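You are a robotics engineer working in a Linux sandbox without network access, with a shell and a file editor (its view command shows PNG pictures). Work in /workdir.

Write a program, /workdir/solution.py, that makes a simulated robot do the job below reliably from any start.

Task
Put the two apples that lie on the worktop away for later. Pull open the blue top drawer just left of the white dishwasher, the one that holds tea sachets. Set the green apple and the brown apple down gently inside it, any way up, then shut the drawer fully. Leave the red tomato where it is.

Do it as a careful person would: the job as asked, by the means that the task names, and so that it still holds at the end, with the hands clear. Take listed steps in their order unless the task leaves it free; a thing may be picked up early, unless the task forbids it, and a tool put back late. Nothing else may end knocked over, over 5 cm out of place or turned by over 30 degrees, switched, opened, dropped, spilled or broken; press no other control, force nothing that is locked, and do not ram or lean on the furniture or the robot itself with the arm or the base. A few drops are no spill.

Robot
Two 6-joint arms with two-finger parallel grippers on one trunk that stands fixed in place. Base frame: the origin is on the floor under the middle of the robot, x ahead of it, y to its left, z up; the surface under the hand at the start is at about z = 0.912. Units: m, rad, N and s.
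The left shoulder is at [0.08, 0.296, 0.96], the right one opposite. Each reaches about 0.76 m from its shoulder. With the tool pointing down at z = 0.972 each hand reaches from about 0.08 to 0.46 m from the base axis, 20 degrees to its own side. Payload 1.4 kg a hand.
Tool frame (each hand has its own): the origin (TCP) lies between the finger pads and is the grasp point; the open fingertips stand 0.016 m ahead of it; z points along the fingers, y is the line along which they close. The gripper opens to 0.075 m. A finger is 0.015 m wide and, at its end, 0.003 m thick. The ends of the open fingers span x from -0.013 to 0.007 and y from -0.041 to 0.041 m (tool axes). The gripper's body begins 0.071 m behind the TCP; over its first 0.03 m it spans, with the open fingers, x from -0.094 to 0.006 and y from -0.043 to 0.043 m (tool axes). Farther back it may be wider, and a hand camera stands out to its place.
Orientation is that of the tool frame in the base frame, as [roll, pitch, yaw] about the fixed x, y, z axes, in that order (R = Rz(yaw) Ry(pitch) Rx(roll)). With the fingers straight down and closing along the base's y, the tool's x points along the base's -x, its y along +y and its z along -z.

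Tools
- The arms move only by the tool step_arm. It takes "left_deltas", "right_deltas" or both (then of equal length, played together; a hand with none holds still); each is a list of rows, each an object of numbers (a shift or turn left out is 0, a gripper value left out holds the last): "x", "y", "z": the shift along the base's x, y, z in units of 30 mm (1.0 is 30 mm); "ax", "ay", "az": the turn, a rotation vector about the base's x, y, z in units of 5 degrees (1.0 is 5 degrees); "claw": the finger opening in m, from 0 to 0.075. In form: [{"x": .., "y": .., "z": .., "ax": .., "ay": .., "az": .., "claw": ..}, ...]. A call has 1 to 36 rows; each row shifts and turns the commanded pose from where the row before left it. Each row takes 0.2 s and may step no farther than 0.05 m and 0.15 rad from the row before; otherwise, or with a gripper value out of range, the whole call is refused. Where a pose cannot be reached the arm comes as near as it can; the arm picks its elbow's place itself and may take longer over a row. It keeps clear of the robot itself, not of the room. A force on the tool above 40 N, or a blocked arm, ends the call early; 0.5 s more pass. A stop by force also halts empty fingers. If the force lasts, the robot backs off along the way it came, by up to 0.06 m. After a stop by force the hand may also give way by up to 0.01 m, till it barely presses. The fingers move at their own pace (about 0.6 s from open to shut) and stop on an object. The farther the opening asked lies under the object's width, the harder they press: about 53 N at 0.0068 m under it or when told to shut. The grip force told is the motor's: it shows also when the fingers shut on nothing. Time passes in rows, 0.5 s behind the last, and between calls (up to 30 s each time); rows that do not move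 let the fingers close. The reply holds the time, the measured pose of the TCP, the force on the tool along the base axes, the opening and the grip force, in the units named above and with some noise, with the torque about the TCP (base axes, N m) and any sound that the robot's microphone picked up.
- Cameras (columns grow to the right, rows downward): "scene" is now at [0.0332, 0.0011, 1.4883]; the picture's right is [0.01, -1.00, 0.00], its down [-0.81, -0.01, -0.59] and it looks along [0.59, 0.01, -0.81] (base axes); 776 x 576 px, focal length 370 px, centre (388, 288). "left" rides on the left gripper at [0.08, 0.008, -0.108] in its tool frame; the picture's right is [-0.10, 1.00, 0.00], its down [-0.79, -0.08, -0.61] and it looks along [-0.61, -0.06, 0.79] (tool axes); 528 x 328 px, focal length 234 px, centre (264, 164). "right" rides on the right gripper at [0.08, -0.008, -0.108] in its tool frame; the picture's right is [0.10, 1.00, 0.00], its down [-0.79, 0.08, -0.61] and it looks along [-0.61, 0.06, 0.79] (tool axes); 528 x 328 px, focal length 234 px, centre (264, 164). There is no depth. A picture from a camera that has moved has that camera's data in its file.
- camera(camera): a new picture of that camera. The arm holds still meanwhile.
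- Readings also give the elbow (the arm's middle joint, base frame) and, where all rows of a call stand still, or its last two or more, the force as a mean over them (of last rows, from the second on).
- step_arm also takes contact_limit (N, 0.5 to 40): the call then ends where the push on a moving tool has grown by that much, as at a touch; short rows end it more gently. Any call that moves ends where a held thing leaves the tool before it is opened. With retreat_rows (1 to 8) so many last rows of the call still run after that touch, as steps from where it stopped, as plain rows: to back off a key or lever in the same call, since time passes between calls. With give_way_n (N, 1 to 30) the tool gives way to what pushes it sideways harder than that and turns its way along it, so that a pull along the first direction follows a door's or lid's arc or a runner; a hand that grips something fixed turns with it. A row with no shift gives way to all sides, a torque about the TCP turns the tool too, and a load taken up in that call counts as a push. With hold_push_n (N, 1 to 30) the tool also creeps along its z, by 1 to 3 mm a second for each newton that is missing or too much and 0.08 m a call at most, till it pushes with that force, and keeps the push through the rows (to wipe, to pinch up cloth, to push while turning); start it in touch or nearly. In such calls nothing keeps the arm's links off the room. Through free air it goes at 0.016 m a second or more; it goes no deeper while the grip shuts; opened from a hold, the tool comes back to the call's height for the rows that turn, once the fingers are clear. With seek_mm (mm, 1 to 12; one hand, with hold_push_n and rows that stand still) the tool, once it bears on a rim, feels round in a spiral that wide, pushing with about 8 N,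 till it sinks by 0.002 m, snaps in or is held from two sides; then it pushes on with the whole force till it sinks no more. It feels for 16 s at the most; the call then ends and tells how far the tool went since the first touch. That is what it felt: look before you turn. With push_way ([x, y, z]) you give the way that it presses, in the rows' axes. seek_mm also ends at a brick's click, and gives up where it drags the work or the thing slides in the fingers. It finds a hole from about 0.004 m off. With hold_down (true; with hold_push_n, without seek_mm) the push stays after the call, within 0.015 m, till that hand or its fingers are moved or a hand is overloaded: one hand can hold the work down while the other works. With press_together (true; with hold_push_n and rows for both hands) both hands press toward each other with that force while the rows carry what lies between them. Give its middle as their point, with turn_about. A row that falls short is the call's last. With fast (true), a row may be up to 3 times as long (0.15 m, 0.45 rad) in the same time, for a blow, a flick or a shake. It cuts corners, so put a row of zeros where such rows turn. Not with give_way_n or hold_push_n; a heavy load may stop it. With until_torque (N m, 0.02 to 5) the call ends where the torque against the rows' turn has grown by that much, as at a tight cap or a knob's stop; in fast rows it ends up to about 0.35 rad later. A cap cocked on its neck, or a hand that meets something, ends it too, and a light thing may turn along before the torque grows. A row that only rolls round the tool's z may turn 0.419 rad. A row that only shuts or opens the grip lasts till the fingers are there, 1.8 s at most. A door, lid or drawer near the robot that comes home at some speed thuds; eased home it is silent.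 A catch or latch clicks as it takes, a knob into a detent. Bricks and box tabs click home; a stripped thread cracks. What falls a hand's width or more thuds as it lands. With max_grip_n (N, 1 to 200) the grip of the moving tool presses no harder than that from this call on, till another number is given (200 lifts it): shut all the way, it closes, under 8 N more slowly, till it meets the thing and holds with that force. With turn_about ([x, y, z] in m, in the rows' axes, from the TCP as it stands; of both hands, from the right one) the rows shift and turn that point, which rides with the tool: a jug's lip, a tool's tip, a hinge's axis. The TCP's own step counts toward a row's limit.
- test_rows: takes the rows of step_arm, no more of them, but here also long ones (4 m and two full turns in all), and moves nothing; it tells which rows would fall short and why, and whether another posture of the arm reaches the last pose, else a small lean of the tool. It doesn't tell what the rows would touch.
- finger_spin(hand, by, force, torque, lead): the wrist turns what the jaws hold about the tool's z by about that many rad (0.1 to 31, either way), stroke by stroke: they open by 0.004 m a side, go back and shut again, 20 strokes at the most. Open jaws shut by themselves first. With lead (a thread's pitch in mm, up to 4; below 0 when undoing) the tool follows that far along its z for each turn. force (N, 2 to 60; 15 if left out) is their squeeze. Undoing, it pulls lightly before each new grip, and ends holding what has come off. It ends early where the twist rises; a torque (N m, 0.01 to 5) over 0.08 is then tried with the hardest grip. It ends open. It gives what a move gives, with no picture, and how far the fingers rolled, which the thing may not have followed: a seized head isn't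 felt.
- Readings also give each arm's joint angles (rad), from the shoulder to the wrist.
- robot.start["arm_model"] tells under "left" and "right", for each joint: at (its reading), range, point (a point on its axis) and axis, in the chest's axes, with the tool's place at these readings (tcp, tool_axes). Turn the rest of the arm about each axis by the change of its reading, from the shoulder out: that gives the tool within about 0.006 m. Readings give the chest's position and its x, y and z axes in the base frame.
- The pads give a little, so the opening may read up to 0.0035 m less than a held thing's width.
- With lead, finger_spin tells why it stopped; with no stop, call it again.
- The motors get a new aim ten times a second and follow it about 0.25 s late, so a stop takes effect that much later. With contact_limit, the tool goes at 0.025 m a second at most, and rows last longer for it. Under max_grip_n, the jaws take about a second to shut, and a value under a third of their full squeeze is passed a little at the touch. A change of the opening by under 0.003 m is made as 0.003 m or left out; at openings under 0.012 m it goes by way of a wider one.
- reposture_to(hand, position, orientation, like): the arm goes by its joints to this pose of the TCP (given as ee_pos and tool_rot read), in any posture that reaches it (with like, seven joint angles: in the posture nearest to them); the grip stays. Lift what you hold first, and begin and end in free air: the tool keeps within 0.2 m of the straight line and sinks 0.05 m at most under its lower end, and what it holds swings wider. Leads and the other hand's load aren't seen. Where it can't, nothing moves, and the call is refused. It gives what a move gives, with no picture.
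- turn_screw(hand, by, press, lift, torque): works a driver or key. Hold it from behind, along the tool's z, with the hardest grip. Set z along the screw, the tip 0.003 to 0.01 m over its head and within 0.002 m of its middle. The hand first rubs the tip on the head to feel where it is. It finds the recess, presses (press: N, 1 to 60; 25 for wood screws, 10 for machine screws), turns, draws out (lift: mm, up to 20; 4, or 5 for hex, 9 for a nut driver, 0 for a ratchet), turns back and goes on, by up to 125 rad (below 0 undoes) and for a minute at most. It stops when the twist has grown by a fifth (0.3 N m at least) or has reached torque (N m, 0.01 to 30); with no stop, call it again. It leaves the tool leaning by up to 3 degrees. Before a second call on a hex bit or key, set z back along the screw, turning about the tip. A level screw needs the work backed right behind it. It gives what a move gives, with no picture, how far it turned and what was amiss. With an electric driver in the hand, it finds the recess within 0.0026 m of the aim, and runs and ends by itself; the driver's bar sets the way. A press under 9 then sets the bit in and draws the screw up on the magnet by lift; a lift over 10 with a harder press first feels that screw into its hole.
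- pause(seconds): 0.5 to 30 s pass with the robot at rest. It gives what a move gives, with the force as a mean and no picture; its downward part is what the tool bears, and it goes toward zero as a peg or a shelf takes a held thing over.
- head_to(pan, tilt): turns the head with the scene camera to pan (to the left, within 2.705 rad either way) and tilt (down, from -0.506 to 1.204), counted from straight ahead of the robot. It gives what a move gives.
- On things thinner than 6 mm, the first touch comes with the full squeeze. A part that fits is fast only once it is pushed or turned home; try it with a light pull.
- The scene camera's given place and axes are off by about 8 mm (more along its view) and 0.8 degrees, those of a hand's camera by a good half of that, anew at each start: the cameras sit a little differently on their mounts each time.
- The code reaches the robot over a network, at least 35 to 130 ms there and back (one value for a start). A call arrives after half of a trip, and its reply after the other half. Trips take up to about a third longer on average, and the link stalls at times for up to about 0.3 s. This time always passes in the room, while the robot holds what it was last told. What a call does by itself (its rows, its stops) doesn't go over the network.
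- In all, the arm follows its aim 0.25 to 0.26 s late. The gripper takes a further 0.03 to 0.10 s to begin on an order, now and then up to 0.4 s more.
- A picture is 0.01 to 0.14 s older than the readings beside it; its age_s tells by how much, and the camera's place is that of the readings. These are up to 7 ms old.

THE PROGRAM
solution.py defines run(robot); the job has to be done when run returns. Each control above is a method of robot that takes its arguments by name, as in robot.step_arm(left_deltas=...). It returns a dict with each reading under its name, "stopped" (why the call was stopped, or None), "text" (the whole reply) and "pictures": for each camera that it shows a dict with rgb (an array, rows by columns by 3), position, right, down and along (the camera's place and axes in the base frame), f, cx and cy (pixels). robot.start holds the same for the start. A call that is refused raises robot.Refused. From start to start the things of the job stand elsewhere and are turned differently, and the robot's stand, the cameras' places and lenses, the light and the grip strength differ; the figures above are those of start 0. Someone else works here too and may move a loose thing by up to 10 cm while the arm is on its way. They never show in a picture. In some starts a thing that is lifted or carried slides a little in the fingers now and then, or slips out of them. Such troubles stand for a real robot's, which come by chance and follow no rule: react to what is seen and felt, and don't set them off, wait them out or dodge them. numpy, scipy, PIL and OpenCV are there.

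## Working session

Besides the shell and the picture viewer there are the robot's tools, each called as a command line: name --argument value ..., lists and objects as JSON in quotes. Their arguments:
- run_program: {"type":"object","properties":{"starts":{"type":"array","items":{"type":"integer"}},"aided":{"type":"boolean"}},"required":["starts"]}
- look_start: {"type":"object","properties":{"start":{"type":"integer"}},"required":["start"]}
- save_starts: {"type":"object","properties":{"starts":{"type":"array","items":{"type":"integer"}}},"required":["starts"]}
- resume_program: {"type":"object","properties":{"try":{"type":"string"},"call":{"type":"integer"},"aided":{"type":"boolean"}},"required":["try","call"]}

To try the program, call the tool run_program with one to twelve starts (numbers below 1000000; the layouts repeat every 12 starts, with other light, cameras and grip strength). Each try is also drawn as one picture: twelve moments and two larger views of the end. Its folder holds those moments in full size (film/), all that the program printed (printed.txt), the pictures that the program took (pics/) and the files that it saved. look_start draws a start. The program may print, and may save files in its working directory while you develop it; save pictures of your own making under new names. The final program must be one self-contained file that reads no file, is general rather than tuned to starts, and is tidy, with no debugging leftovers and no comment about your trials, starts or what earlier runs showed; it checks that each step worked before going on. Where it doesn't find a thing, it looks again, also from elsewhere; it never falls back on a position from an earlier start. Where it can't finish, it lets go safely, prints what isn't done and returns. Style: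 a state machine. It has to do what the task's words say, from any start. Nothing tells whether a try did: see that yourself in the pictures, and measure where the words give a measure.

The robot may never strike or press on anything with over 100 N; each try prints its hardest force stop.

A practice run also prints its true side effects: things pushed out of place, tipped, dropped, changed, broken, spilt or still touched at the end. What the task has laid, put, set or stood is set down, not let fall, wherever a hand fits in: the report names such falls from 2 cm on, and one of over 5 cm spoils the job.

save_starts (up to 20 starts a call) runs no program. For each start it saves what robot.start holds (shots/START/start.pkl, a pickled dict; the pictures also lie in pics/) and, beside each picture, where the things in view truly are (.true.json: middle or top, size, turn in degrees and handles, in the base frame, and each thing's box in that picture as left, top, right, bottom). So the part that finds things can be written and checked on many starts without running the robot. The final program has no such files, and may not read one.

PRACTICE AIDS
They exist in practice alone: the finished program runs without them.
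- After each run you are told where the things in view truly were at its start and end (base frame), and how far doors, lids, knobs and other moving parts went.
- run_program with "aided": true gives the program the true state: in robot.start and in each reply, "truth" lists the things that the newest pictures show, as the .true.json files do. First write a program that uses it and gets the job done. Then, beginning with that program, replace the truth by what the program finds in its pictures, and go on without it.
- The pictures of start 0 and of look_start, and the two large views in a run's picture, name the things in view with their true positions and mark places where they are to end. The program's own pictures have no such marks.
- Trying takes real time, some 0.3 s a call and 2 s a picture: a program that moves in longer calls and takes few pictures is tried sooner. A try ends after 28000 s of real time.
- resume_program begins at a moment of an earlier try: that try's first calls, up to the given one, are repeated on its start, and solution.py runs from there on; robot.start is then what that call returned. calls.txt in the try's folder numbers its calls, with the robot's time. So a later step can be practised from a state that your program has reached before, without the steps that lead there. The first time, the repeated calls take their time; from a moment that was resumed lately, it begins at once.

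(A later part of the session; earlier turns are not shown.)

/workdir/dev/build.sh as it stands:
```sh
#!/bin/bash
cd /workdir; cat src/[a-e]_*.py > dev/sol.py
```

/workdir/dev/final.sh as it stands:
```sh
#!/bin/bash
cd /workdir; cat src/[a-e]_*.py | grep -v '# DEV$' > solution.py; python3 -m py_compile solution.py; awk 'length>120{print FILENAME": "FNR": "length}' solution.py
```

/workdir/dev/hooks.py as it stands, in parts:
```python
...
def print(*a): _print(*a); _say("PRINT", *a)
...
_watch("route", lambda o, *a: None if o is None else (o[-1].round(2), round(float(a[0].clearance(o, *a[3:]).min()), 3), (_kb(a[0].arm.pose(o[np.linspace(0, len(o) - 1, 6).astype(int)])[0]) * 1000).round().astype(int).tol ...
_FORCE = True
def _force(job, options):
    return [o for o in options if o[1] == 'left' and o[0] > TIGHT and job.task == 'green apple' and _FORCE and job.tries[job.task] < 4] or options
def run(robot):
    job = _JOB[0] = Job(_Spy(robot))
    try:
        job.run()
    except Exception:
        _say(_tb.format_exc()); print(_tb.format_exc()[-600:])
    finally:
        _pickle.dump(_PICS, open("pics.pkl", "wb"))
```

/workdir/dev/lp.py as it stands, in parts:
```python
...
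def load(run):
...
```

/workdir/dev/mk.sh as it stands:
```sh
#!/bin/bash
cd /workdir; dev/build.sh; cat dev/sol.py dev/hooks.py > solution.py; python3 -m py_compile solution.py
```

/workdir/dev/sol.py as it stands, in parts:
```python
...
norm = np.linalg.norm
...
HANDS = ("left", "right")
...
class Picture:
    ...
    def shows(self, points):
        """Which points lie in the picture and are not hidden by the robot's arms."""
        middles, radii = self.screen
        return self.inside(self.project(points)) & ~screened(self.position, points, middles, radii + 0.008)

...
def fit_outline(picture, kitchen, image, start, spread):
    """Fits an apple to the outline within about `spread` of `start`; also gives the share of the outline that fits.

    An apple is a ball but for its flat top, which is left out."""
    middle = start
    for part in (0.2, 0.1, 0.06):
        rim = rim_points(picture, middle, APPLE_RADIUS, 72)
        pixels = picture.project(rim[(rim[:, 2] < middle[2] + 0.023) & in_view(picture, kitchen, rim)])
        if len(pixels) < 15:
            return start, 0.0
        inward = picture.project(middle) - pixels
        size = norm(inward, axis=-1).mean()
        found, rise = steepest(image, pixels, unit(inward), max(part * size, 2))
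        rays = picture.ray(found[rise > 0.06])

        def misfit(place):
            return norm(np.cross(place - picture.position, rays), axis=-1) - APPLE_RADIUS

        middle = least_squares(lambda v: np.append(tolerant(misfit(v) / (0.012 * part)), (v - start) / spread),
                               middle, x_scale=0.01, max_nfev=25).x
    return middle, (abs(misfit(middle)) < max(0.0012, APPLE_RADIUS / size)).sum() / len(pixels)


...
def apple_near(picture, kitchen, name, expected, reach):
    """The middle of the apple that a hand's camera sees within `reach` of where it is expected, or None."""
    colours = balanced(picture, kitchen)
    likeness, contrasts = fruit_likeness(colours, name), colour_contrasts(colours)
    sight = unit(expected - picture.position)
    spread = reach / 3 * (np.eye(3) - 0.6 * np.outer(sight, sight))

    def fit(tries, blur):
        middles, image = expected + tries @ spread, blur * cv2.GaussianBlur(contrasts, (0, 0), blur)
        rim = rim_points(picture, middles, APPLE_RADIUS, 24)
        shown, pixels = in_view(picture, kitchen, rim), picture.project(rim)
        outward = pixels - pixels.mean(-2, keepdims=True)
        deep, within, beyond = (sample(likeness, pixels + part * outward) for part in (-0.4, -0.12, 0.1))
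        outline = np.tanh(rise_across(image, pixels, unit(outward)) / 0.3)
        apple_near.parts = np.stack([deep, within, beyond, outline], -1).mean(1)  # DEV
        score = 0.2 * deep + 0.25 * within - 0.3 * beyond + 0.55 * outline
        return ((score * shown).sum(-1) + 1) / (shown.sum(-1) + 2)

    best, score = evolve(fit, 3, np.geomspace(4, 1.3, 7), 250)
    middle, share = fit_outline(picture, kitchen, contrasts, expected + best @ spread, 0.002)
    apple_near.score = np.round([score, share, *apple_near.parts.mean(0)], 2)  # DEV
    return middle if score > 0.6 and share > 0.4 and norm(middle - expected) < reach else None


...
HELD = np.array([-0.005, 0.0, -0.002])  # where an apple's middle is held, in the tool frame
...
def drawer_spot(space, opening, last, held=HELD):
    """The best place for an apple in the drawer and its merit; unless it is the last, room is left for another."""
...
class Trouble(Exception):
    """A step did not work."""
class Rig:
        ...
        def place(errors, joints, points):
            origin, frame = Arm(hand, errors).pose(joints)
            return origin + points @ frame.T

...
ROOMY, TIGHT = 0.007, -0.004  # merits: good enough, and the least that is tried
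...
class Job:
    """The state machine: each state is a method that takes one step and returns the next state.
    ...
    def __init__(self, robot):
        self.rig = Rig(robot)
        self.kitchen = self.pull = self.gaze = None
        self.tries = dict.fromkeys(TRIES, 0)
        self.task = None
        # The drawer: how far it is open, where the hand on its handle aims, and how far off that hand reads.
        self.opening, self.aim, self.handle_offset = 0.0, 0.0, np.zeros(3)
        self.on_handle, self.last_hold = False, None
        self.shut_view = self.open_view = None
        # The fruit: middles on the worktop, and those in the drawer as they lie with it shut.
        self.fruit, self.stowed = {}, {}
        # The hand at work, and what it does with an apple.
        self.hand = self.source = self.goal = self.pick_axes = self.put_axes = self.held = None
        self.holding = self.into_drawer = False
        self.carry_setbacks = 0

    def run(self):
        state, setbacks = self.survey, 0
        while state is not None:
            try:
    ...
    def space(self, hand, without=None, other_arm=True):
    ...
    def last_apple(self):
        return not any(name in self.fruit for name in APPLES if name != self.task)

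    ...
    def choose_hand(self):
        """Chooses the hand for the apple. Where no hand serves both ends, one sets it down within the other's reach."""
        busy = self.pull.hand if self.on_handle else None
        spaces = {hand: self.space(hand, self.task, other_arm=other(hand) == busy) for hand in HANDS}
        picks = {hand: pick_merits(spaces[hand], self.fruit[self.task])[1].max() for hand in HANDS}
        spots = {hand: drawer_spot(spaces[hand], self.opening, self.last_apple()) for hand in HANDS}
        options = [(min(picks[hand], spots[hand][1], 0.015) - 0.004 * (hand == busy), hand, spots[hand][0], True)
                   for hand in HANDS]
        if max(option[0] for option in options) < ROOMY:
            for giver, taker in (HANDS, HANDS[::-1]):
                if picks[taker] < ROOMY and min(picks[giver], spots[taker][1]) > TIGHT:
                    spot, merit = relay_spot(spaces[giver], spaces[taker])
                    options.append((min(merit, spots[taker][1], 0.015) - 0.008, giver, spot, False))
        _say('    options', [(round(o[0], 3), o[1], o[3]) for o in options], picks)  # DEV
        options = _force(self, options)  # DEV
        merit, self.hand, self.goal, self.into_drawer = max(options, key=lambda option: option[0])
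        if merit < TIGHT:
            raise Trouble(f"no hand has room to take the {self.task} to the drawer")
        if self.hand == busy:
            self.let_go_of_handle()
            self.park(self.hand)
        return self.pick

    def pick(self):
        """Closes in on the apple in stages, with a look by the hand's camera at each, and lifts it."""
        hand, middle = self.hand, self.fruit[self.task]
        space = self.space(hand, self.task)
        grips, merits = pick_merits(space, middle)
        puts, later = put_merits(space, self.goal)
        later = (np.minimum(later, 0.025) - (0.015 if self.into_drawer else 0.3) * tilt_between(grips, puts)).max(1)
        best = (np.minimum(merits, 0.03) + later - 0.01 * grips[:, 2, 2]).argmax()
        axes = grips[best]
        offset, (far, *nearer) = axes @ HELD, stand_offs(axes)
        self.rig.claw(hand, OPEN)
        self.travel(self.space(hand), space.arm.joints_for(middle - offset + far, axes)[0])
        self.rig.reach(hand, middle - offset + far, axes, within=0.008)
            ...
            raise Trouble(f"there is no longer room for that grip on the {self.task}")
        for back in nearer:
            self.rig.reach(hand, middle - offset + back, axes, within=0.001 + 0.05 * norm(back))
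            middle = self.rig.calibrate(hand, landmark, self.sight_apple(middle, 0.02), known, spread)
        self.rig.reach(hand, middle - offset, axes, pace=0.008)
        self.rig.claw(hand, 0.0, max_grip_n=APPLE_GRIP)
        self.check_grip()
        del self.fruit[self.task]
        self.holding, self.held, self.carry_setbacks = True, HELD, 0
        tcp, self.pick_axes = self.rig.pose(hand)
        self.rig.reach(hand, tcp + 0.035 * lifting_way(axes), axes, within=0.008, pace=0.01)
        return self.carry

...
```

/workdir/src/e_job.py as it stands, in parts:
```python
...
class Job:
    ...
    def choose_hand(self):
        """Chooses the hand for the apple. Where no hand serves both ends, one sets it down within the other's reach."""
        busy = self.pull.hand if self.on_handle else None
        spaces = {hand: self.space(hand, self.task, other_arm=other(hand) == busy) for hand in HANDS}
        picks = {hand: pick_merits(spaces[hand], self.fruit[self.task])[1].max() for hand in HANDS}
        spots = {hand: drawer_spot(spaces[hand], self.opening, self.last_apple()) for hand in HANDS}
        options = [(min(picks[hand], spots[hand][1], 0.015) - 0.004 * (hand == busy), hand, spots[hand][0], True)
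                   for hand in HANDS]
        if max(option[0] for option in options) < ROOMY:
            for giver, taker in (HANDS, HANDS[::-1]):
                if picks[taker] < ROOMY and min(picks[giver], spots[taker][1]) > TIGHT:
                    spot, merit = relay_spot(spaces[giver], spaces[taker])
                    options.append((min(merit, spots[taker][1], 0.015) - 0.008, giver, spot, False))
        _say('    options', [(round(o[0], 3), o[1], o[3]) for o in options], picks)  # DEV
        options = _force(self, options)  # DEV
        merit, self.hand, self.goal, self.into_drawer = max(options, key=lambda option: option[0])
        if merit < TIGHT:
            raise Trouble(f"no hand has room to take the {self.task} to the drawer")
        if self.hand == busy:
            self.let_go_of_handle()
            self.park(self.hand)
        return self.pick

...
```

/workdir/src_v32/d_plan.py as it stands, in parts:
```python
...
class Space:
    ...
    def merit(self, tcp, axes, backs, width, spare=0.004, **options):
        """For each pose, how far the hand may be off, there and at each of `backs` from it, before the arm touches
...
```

```bash
cd /workdir && python3 - <<'E'
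def rep(p,*pairs):
    s=open(p).read()
    for a,b in pairs:
        assert s.count(a)==1,a
        s=s.replace(a,b)
    open(p,'w').write(s)
rep('src/c_things.py',
 ('''    An apple is a ball but for its flat top, which is left out."""''',
  '''    An apple is a ball but for its flat top, which is left out. The share is None where too little outline shows."""'''),
 ("            return start, 0.0\n","            return start, None\n"),
 ("np.round([score, share, *apple_near","np.round([score, -1 if share is None else share, *apple_near"),
 ("    return middle if score > 0.6 and share > 0.4 and norm(middle - expected) < reach else None\n",
  "    matches = score > 0.75 if share is None else score > 0.6 and share > 0.4\n"
  "    return middle if matches and norm(middle - expected) < reach else None\n"))
rep('src/e_job.py',
 ("        self.carry_setbacks = 0\n\n    def run",
  "        self.carry_setbacks = 0\n        # The approaches since the last grip: which hand, and to what place.\n        self.approaches = []\n\n    def run"),
 ('''within the other's reach."""\n''',
  '''within the other's reach.

        Each time a hand has come to this place in vain, it counts for less."""\n'''),
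 ("        spots = {hand: drawer_spot(spaces[hand], self.opening, self.last_apple()) for hand in HANDS}\n",
  "        for hand, middle in self.approaches:\n"
  "            if norm(middle - self.fruit[self.task]) < 0.02:\n"
  "                picks[hand] = (min(picks[hand], 0.015) + TIGHT) / 2\n"
  "        spots = {hand: drawer_spot(spaces[hand], self.opening, self.last_apple()) for hand in HANDS}\n"),
 ("                    options.append((min(merit, spots[taker][1], 0.015) - 0.008, giver, spot, False))\n",
  "                    merit = min(merit, spots[taker][1], 0.015) - 0.008\n"
  "                    options.append((min(merit, picks[giver]), giver, spot, False))\n"),
 ("        space = self.space(hand, self.task)\n        grips, merits",
  "        self.approaches.append((hand, middle))\n        space = self.space(hand, self.task)\n        grips, merits"),
 ("        self.holding, self.held, self.carry_setbacks = True, HELD, 0\n",
  "        self.holding, self.held, self.carry_setbacks, self.approaches = True, HELD, 0, []\n"))
rep('dev/hooks.py',("_FORCE = True","_FORCE = False"))
E
dev/build.sh; cat > dev/rp2.py <<'E'
import sys,pickle;sys.path.insert(0,'/workdir/dev')
from sol import *
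np.set_printoptions(precision=1,suppress=True,linewidth=200)
cases=pickle.load(open('/workdir/dev/cases.pkl','rb'))
print('closest looks, seen - expected (mm, kitchen axes)')
for pic,k,m,reach in cases[2::3]:
    s=apple_near(pic,k,'green apple',m,reach);print(None if s is None else (s-m)@k.axes*1000,apple_near.score[:2].tolist())
print('expected where no apple is:')
n=bad=0
for pic,k,m,reach in cases[1::3]+cases[2::3]:
    for dd,dl in ((0,0.05),(0,0.07),(0,0.1),(0,-0.05),(0,-0.07),(0.06,0.06),(0.06,-0.06),(0.02,0.14)):
        s=apple_near(pic,k,'green apple',m+k.axes@[dd,dl,0],reach);n+=1
        if s is not None: bad+=1;print('accepted',dd,dl,apple_near.score[:2].tolist())
print(bad,'of',n)
E
python3 dev/rp2.py; sed -n '/^def relay_spot/,/^def /p' src/d_plan.py
```

```text
closest looks, seen - expected (mm, kitchen axes)
[0.1 0.1 3.1] [0.84, -1.0]
[ 1.  -0.8  2.6] [0.83, -1.0]
[ 1.5 -1.8  3.8] [0.84, -1.0]
[-1.7  1.4  0.9] [0.83, -1.0]
[ 0.7 -2.6  3.7] [0.82, -1.0]
[-2.6  0.5  1. ] [0.84, -1.0]
[-3.1  1.1  0.1] [0.82, -1.0]
[-4.7  2.2 -1.5] [0.83, 0.87]
expected where no apple is:
0 of 128
def relay_spot(giver, taker):
    """The best place on the worktop for one hand to leave an apple for the other, and its merit."""
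    d, l = grid([0.06, 0.08, 0.11, 0.15], np.arange(-0.6, -0.05, 0.03))
    spots = giver.kitchen.to_base(np.stack([d, l, WORKTOP + APPLE_MIDDLE + 0 * d], -1))
    merits = np.array([min(put_merits(giver, spot)[1].max(), pick_merits(taker, spot)[1].max()) for spot in spots])
    best = (merits + 0.1 * np.minimum(d, 0.11)).argmax()
    return spots[best], merits[best]
```

```bash
cd /workdir && cp dev/hooks.py dev/hooks_plain.py && python3 - <<'E'
p='dev/hooks.py';s=open(p).read()
s=s.replace("_FORCE = False","_FORCE = True").replace("job.tries[job.task] < 4","job.tries[job.task] < 2")
s=s.replace("def run(robot):","""_sight = Job.sight_apple
def _blind(job, expected, leeway):
    if job.hand == 'left' and job.task == 'green apple' and leeway == 0.02: raise Trouble('blinded')
    return _sight(job, expected, leeway)
Job.sight_apple = _blind
def run(robot):""")
open(p,'w').write(s)
E
dev/mk.sh; cp dev/hooks_plain.py dev/hooks.py
```

```text
(no output)
```

run_program --starts '[480004,264026]' --aided true

```text
start 480004: the program ran to its end; ended at 225 s after 155 calls; force stops 0; side effects: none; picture: runs/042_start480004/film.png
truly, at the start (base frame, m): toaster drawer middle [0.811, -0.109, 0.771], slid to 0.0 (shut 0.0, open 0.34); greening apple middle [0.421, -0.318, 0.94], turned 143.0 degrees; russet apple middle [0.297, -0.461, 0.94], turned 59.0 degrees; dishwasher start button middle [0.229, -0.413, 0.806], slid to -0.0 (shut 0.0, open 0.002); dishwasher cancel button middle [0.275, -0.367, 0.806], slid to -0.0 (shut 0.0, open 0.002); plum tomato middle [0.473, -0.583, 0.932], turned -134.0 degrees; dishwasher quick button middle [0.332, -0.31, 0.806], slid to -0.0 (shut 0.0, open 0.002); dishwasher normal button middle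 [0.36, -0.282, 0.806], slid to -0.0 (shut 0.0, open 0.002); dishwasher heavy button middle [0.388, -0.254, 0.806], slid to -0.0 (shut 0.0, open 0.002)
truly, at the end (base frame, m): toaster drawer middle [0.811, -0.109, 0.771], slid to 0.0001 (shut 0.0, open 0.34); greening apple middle [0.796, -0.151, 0.779], turned -147.0 degrees; russet apple middle [0.739, -0.095, 0.779], turned 177.0 degrees; plum tomato middle [0.473, -0.583, 0.932], turned -134.0 degrees; dishwasher heavy button middle [0.388, -0.254, 0.806], slid to -0.0 (shut 0.0, open 0.002); dishwasher start button middle [0.229, -0.413, 0.806], slid to -0.0 (shut 0.0, open 0.002); dishwasher cancel button middle [0.275, -0.367, 0.806], slid to -0.0 (shut 0.0, open 0.002); dishwasher normal button middle [0.36, -0.282, 0.806], slid to -0.0 (shut 0.0, open 0.002)
truly, parts that move: toaster drawer slides from 0 (shut) to 340 (open) mm: 0 at the start, 0 to 277.6 on the way, 0.1 at the end; dishwasher start button slides from 0 (shut) to 2 (open) mm: -0 at the start, -0 to -0 on the way, -0 at the end; dishwasher cancel button slides from 0 (shut) to 2 (open) mm: -0 at the start, -0 to -0 on the way, -0 at the end; dishwasher quick button slides from 0 (shut) to 2 (open) mm: -0 at the start, -0 to -0 on the way, -0 at the end; dishwasher normal button slides from 0 (shut) to 2 (open) mm: -0 at the start, -0 to -0 on the way, -0 at the end; dishwasher heavy button slides from 0 (shut) to 2 (open) mm: -0 at the start, -0 to -0 on the way, -0 at the end; disposer switch turns from -24 (shut) to 24 (open) degrees: -24 at the start, -24 to -24 on the way, -24 at the end; small pull-out board slides from 0 (shut) to 300 (open) mm: 0 at the start, 0 to 0 on the way, 0 at the end
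pick: blinded
done: both apples are in the shut drawer

start 264026: the program ran to its end; ended at 485 s after 372 calls; force stops 0; side effects: none; picture: runs/042_start264026/film.png
truly, at the start (base frame, m): toaster drawer middle [0.882, -0.109, 0.771], slid to 0.0 (shut 0.0, open 0.34); greening apple middle [0.622, -0.177, 0.94], turned 105.0 degrees; russet apple middle [0.573, -0.319, 0.94], turned 90.0 degrees; dishwasher cancel button middle [0.346, -0.367, 0.806], slid to -0.0 (shut 0.0, open 0.002); dishwasher quick button middle [0.402, -0.31, 0.806], slid to -0.0 (shut 0.0, open 0.002); dishwasher start button middle [0.3, -0.413, 0.806], slid to -0.0 (shut 0.0, open 0.002); dishwasher normal button middle [0.431, -0.282, 0.806], slid to -0.0 (shut 0.0, open 0.002); dishwasher heavy button middle [0.459, -0.254, 0.806], slid to -0.0 (shut 0.0, open 0.002); dishwasher door middle [0.425, -0.326, 0.508], turned to 0.0 degrees (shut 0.0, open 88.0); plum tomato middle [0.677, -0.45, 0.932], turned -134.0 degrees; pull-out pantry middle [0.591, 0.597, 0.806], slid to 0.0 (shut 0.0, open 0.5)
truly, at the end (base frame, m): toaster drawer middle [0.882, -0.109, 0.771], slid to 0.0003 (shut 0.0, open 0.34); greening apple middle [0.564, -0.211, 0.94], turned 74.0 degrees; russet apple middle [0.933, -0.054, 0.781], turned 150.0 degrees; dishwasher heavy button middle [0.459, -0.254, 0.806], slid to -0.0 (shut 0.0, open 0.002); dishwasher normal button middle [0.431, -0.282, 0.806], slid to -0.0 (shut 0.0, open 0.002); dishwasher start button middle [0.3, -0.413, 0.806], slid to -0.0 (shut 0.0, open 0.002); dishwasher quick button middle [0.402, -0.31, 0.806], slid to -0.0 (shut 0.0, open 0.002); dishwasher cancel button middle [0.346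, -0.367, 0.806], slid to -0.0 (shut 0.0, open 0.002); plum tomato middle [0.677, -0.45, 0.932], turned -134.0 degrees
truly, parts that move: toaster drawer slides from 0 (shut) to 340 (open) mm: 0 at the start, 0 to 274.9 on the way, 0.3 at the end; dishwasher cancel button slides from 0 (shut) to 2 (open) mm: -0 at the start, -0 to -0 on the way, -0 at the end; dishwasher quick button slides from 0 (shut) to 2 (open) mm: -0 at the start, -0 to -0 on the way, -0 at the end; dishwasher start button slides from 0 (shut) to 2 (open) mm: -0 at the start, -0 to -0 on the way, -0 at the end; dishwasher normal button slides from 0 (shut) to 2 (open) mm: -0 at the start, -0 to -0 on the way, -0 at the end; dishwasher heavy button slides from 0 (shut) to 2 (open) mm: -0 at the start, -0 to -0 on the way, -0 at the end; dishwasher door turns from 0 (shut) to 88 (open) degrees: 0 at the start, 0 to 0 on the way, 0 at the end; pull-out pantry slides from 0 (shut) to 500 (open) mm: 0 at the start, 0 to 0 on the way, 0 at the end
pick: blinded
pick: blinded
pick: blinded
pick: blinded
pick: blinded
pick: blinded
pick: there is no longer room for that grip on the brown apple
pick: there is no longer room for that grip on the brown apple
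pick: there is no longer room for that grip on the brown apple
not done: the green apple is not in the drawer
```

```bash
cd /workdir && dev/final.sh; for s in 480004 264026; do echo == $s; grep -E "options|PRINT" runs/041_start$s/log.txt | sed -E 's/ +/ /g; s/[()]//g' | cut -c1-170; done; diff dev/final_v32.py solution.py
```

```text
== 480004
== 264026
584c584
<     An apple is a ball but for its flat top, which is left out."""
---
>     An apple is a ball but for its flat top, which is left out. The share is None where too little outline shows."""
590c590
<             return start, 0.0
---
>             return start, None
671c671,672
<     return middle if score > 0.6 and share > 0.4 and norm(middle - expected) < reach else None
---
>     matches = score > 0.75 if share is None else score > 0.6 and share > 0.4
>     return middle if matches and norm(middle - expected) < reach else None
1195a1197,1198
>         # The approaches since the last grip: which hand, and to what place.
>         self.approaches = []
1484c1487,1489
<         """Chooses the hand for the apple. Where no hand serves both ends, one sets it down within the other's reach."""
---
>         """Chooses the hand for the apple. Where no hand serves both ends, one sets it down within the other's reach.
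> 
>         Each time a hand has come to this place in vain, it counts for less."""
1487a1493,1495
>         for hand, middle in self.approaches:
>             if norm(middle - self.fruit[self.task]) < 0.02:
>                 picks[hand] = (min(picks[hand], 0.015) + TIGHT) / 2
1495c1503,1504
<                     options.append((min(merit, spots[taker][1], 0.015) - 0.008, giver, spot, False))
---
>                     merit = min(merit, spots[taker][1], 0.015) - 0.008
>                     options.append((min(merit, picks[giver]), giver, spot, False))
1506a1516
>         self.approaches.append((hand, middle))
1536c1546
<         self.holding, self.held, self.carry_setbacks = True, HELD, 0
---
>         self.holding, self.held, self.carry_setbacks, self.approaches = True, HELD, 0, []grep: runs/041_start480004/log.txt: No such file or directory
grep: runs/041_start264026/log.txt: No such file or directory
```

```bash
cd /workdir; for s in 480004 264026; do echo == $s; grep -E "options|PRINT|relay_spot" runs/042_start$s/log.txt | sed -E 's/ +/ /g; s/[()]//g; s/(\.[0-9]{4})[0-9]+/\1/g' | cut -c1-170; done
```

```text
== 480004
 options [0.011, 'left', True, 0.01, 'right', True] {'left': 0.0215, 'right': 0.04}
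PRINT pick: blinded
 options [0.005, 'left', True, 0.011, 'right', True] {'left': 0.0055, 'right': 0.04}
 options [-inf, 'left', True, 0.01, 'right', True] {'left': -inf, 'right': 0.04}
PRINT done: both apples are in the shut drawer
== 264026
 relay_spot 'right', [ 0.06 , -0.3 , 0.944], 0.025 1.6s
 options [0.001, 'left', True, -0.001, 'right', True, 0.003, 'right', False] {'left': 0.0048, 'right': 0.04}
PRINT pick: blinded
 relay_spot 'right', [ 0.06 , -0.3 , 0.944], 0.023 1.7s
 options [-0.001, 'left', True, -0.001, 'right', True, 0.002, 'right', False] {'left': -0.0006, 'right': 0.04}
 options [0.01, 'left', True, -0.002, 'right', True] {'left': 0.0224, 'right': 0.0372}
PRINT pick: blinded
 relay_spot 'right', [ 0.06 , -0.3 , 0.944], 0.023 2.5s
 options [0.005, 'left', True, -0.002, 'right', True, 0.002, 'right', False] {'left': 0.0055, 'right': 0.04}
PRINT pick: blinded
 relay_spot 'right', [ 0.06 , -0.3 , 0.944], 0.024 1.6s
 options [0.001, 'left', True, -0.002, 'right', True, 0.002, 'right', False] {'left': 0.0007, 'right': 0.04}
 options [0.01, 'left', True, -0.002, 'right', True] {'left': 0.0223, 'right': 0.0368}
PRINT pick: blinded
 relay_spot 'right', [ 0.06 , -0.3 , 0.944], 0.024 1.5s
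 options [0.005, 'left', True, -0.002, 'right', True, 0.002, 'right', False] {'left': 0.0055, 'right': 0.0394}
PRINT pick: blinded
 relay_spot 'right', [ 0.06 , -0.3 , 0.944], 0.024 1.6s
 options [0.001, 'left', True, -0.002, 'right', True, 0.003, 'right', False] {'left': 0.0007, 'right': 0.0368}
 options [0.011, 'left', True, -0.002, 'right', True] {'left': 0.0254, 'right': 0.04}
PRINT pick: blinded
 relay_spot 'right', [ 0.06 , -0.18 , 0.944], 0.016 1.4s
 options [-inf, 'left', True, -0.002, 'right', True, 0.003, 'right', False] {'left': -inf, 'right': 0.0308}
 options [0.011, 'left', True, -0.002, 'right', True] {'left': 0.0120, 'right': 0.0210}
PRINT pick: there is no longer room for that grip on the brown apple
 relay_spot 'right', [ 0.06 , -0.18 , 0.944], 0.015 1.4s
 options [0.004, 'left', True, -0.002, 'right', True, 0.002, 'right', False] {'left': 0.0035, 'right': 0.0208}
PRINT pick: there is no longer room for that grip on the brown apple
 relay_spot 'right', [ 0.06 , -0.18 , 0.944], 0.015 1.4s
 options [-0.0, 'left', True, -0.002, 'right', True, 0.002, 'right', False] {'left': -0.0001, 'right': 0.0214}
 options [0.01, 'left', True, -0.002, 'right', True] {'left': 0.0101, 'right': 0.0203}
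PRINT pick: there is no longer room for that grip on the brown apple
 relay_spot 'right', [ 0.06 , -0.18 , 0.944], 0.015 1.4s
 options [0.003, 'left', True, -0.002, 'right', True, 0.002, 'right', False] {'left': 0.0030, 'right': 0.0202}
PRINT not done: the green apple is not in the drawer
```

```bash
cd /workdir && python3 - <<'E'
def rep(p,*pairs):
    s=open(p).read()
    for a,b in pairs:
        assert s.count(a)==1,a
        s=s.replace(a,b)
    open(p,'w').write(s)
rep('src/d_plan.py',
 ('''def relay_spot(giver, taker):
    """The best place on the worktop for one hand to leave an apple for the other, and its merit."""''',
  '''def relay_spot(giver, taker, shunned):
    """The best place on the worktop, but for the shunned, to leave an apple for the other hand, and its merit."""'''),
 ("    best = (merits + 0.1 * np.minimum(d, 0.11)).argmax()\n",
  "    for place in shunned:\n        merits[norm(spots - place, axis=-1) < 0.025] = -np.inf\n    best = (merits + 0.1 * np.minimum(d, 0.11)).argmax()\n"))
rep('src/e_job.py',
 ("        # The approaches since the last grip: which hand, and to what place.\n        self.approaches = []\n",
  "        # The places where each hand has reached for an apple without getting hold of it.\n        self.misses = {hand: [] for hand in HANDS}\n"),
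 ("        for hand, middle in self.approaches:\n"
  "            if norm(middle - self.fruit[self.task]) < 0.02:\n"
  "                picks[hand] = (min(picks[hand], 0.015) + TIGHT) / 2\n",
  "        for hand, places in self.misses.items():\n"
  "            for place in places:\n"
  "                if norm(place - self.fruit[self.task]) < 0.02:\n"
  "                    picks[hand] = (min(picks[hand], 0.015) + TIGHT) / 2\n"),
 ("relay_spot(spaces[giver], spaces[taker])","relay_spot(spaces[giver], spaces[taker], self.misses[taker])"),
 ("        self.approaches.append((hand, middle))\n","        self.misses[hand].append(middle)\n"),
 ("        self.holding, self.held, self.carry_setbacks, self.approaches = True, HELD, 0, []\n",
  "        self.misses[hand].pop()\n        self.holding, self.held, self.carry_setbacks = True, HELD, 0\n"))
E
dev/final.sh; grep -nE "approaches|_force|_say|DEV|open\(" solution.py; python3 -m pyflakes solution.py 2>&1 | head -5; sed -n '/def choose_hand/,/def carry/p' solution.py | head -36; cp solution.py dev/final_v43.py; mkdir -p src_v43; cp src/*.py src_v43/
```

```text
1076:        return np.array(self.readings[hand + "_contact_force"])
python3.13: No module named pyflakes
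    def choose_hand(self):
        """Chooses the hand for the apple. Where no hand serves both ends, one sets it down within the other's reach.

        Each time a hand has come to this place in vain, it counts for less."""
        busy = self.pull.hand if self.on_handle else None
        spaces = {hand: self.space(hand, self.task, other_arm=other(hand) == busy) for hand in HANDS}
        picks = {hand: pick_merits(spaces[hand], self.fruit[self.task])[1].max() for hand in HANDS}
        for hand, places in self.misses.items():
            for place in places:
                if norm(place - self.fruit[self.task]) < 0.02:
                    picks[hand] = (min(picks[hand], 0.015) + TIGHT) / 2
        spots = {hand: drawer_spot(spaces[hand], self.opening, self.last_apple()) for hand in HANDS}
        options = [(min(picks[hand], spots[hand][1], 0.015) - 0.004 * (hand == busy), hand, spots[hand][0], True)
                   for hand in HANDS]
        if max(option[0] for option in options) < ROOMY:
            for giver, taker in (HANDS, HANDS[::-1]):
                if picks[taker] < ROOMY and min(picks[giver], spots[taker][1]) > TIGHT:
                    spot, merit = relay_spot(spaces[giver], spaces[taker], self.misses[taker])
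                    merit = min(merit, spots[taker][1], 0.015) - 0.008
                    options.append((min(merit, picks[giver]), giver, spot, False))
        merit, self.hand, self.goal, self.into_drawer = max(options, key=lambda option: option[0])
        if merit < TIGHT:
            raise Trouble(f"no hand has room to take the {self.task} to the drawer")
        if self.hand == busy:
            self.let_go_of_handle()
            self.park(self.hand)
        return self.pick

    def pick(self):
        """Closes in on the apple in stages, with a look by the hand's camera at each, and lifts it."""
        hand, middle = self.hand, self.fruit[self.task]
        self.misses[hand].append(middle)
        space = self.space(hand, self.task)
        grips, merits = pick_merits(space, middle)
        puts, later = put_merits(space, self.goal)
        later = (np.minimum(later, 0.025) - (0.015 if self.into_drawer else 0.3) * tilt_between(grips, puts)).max(1)
```

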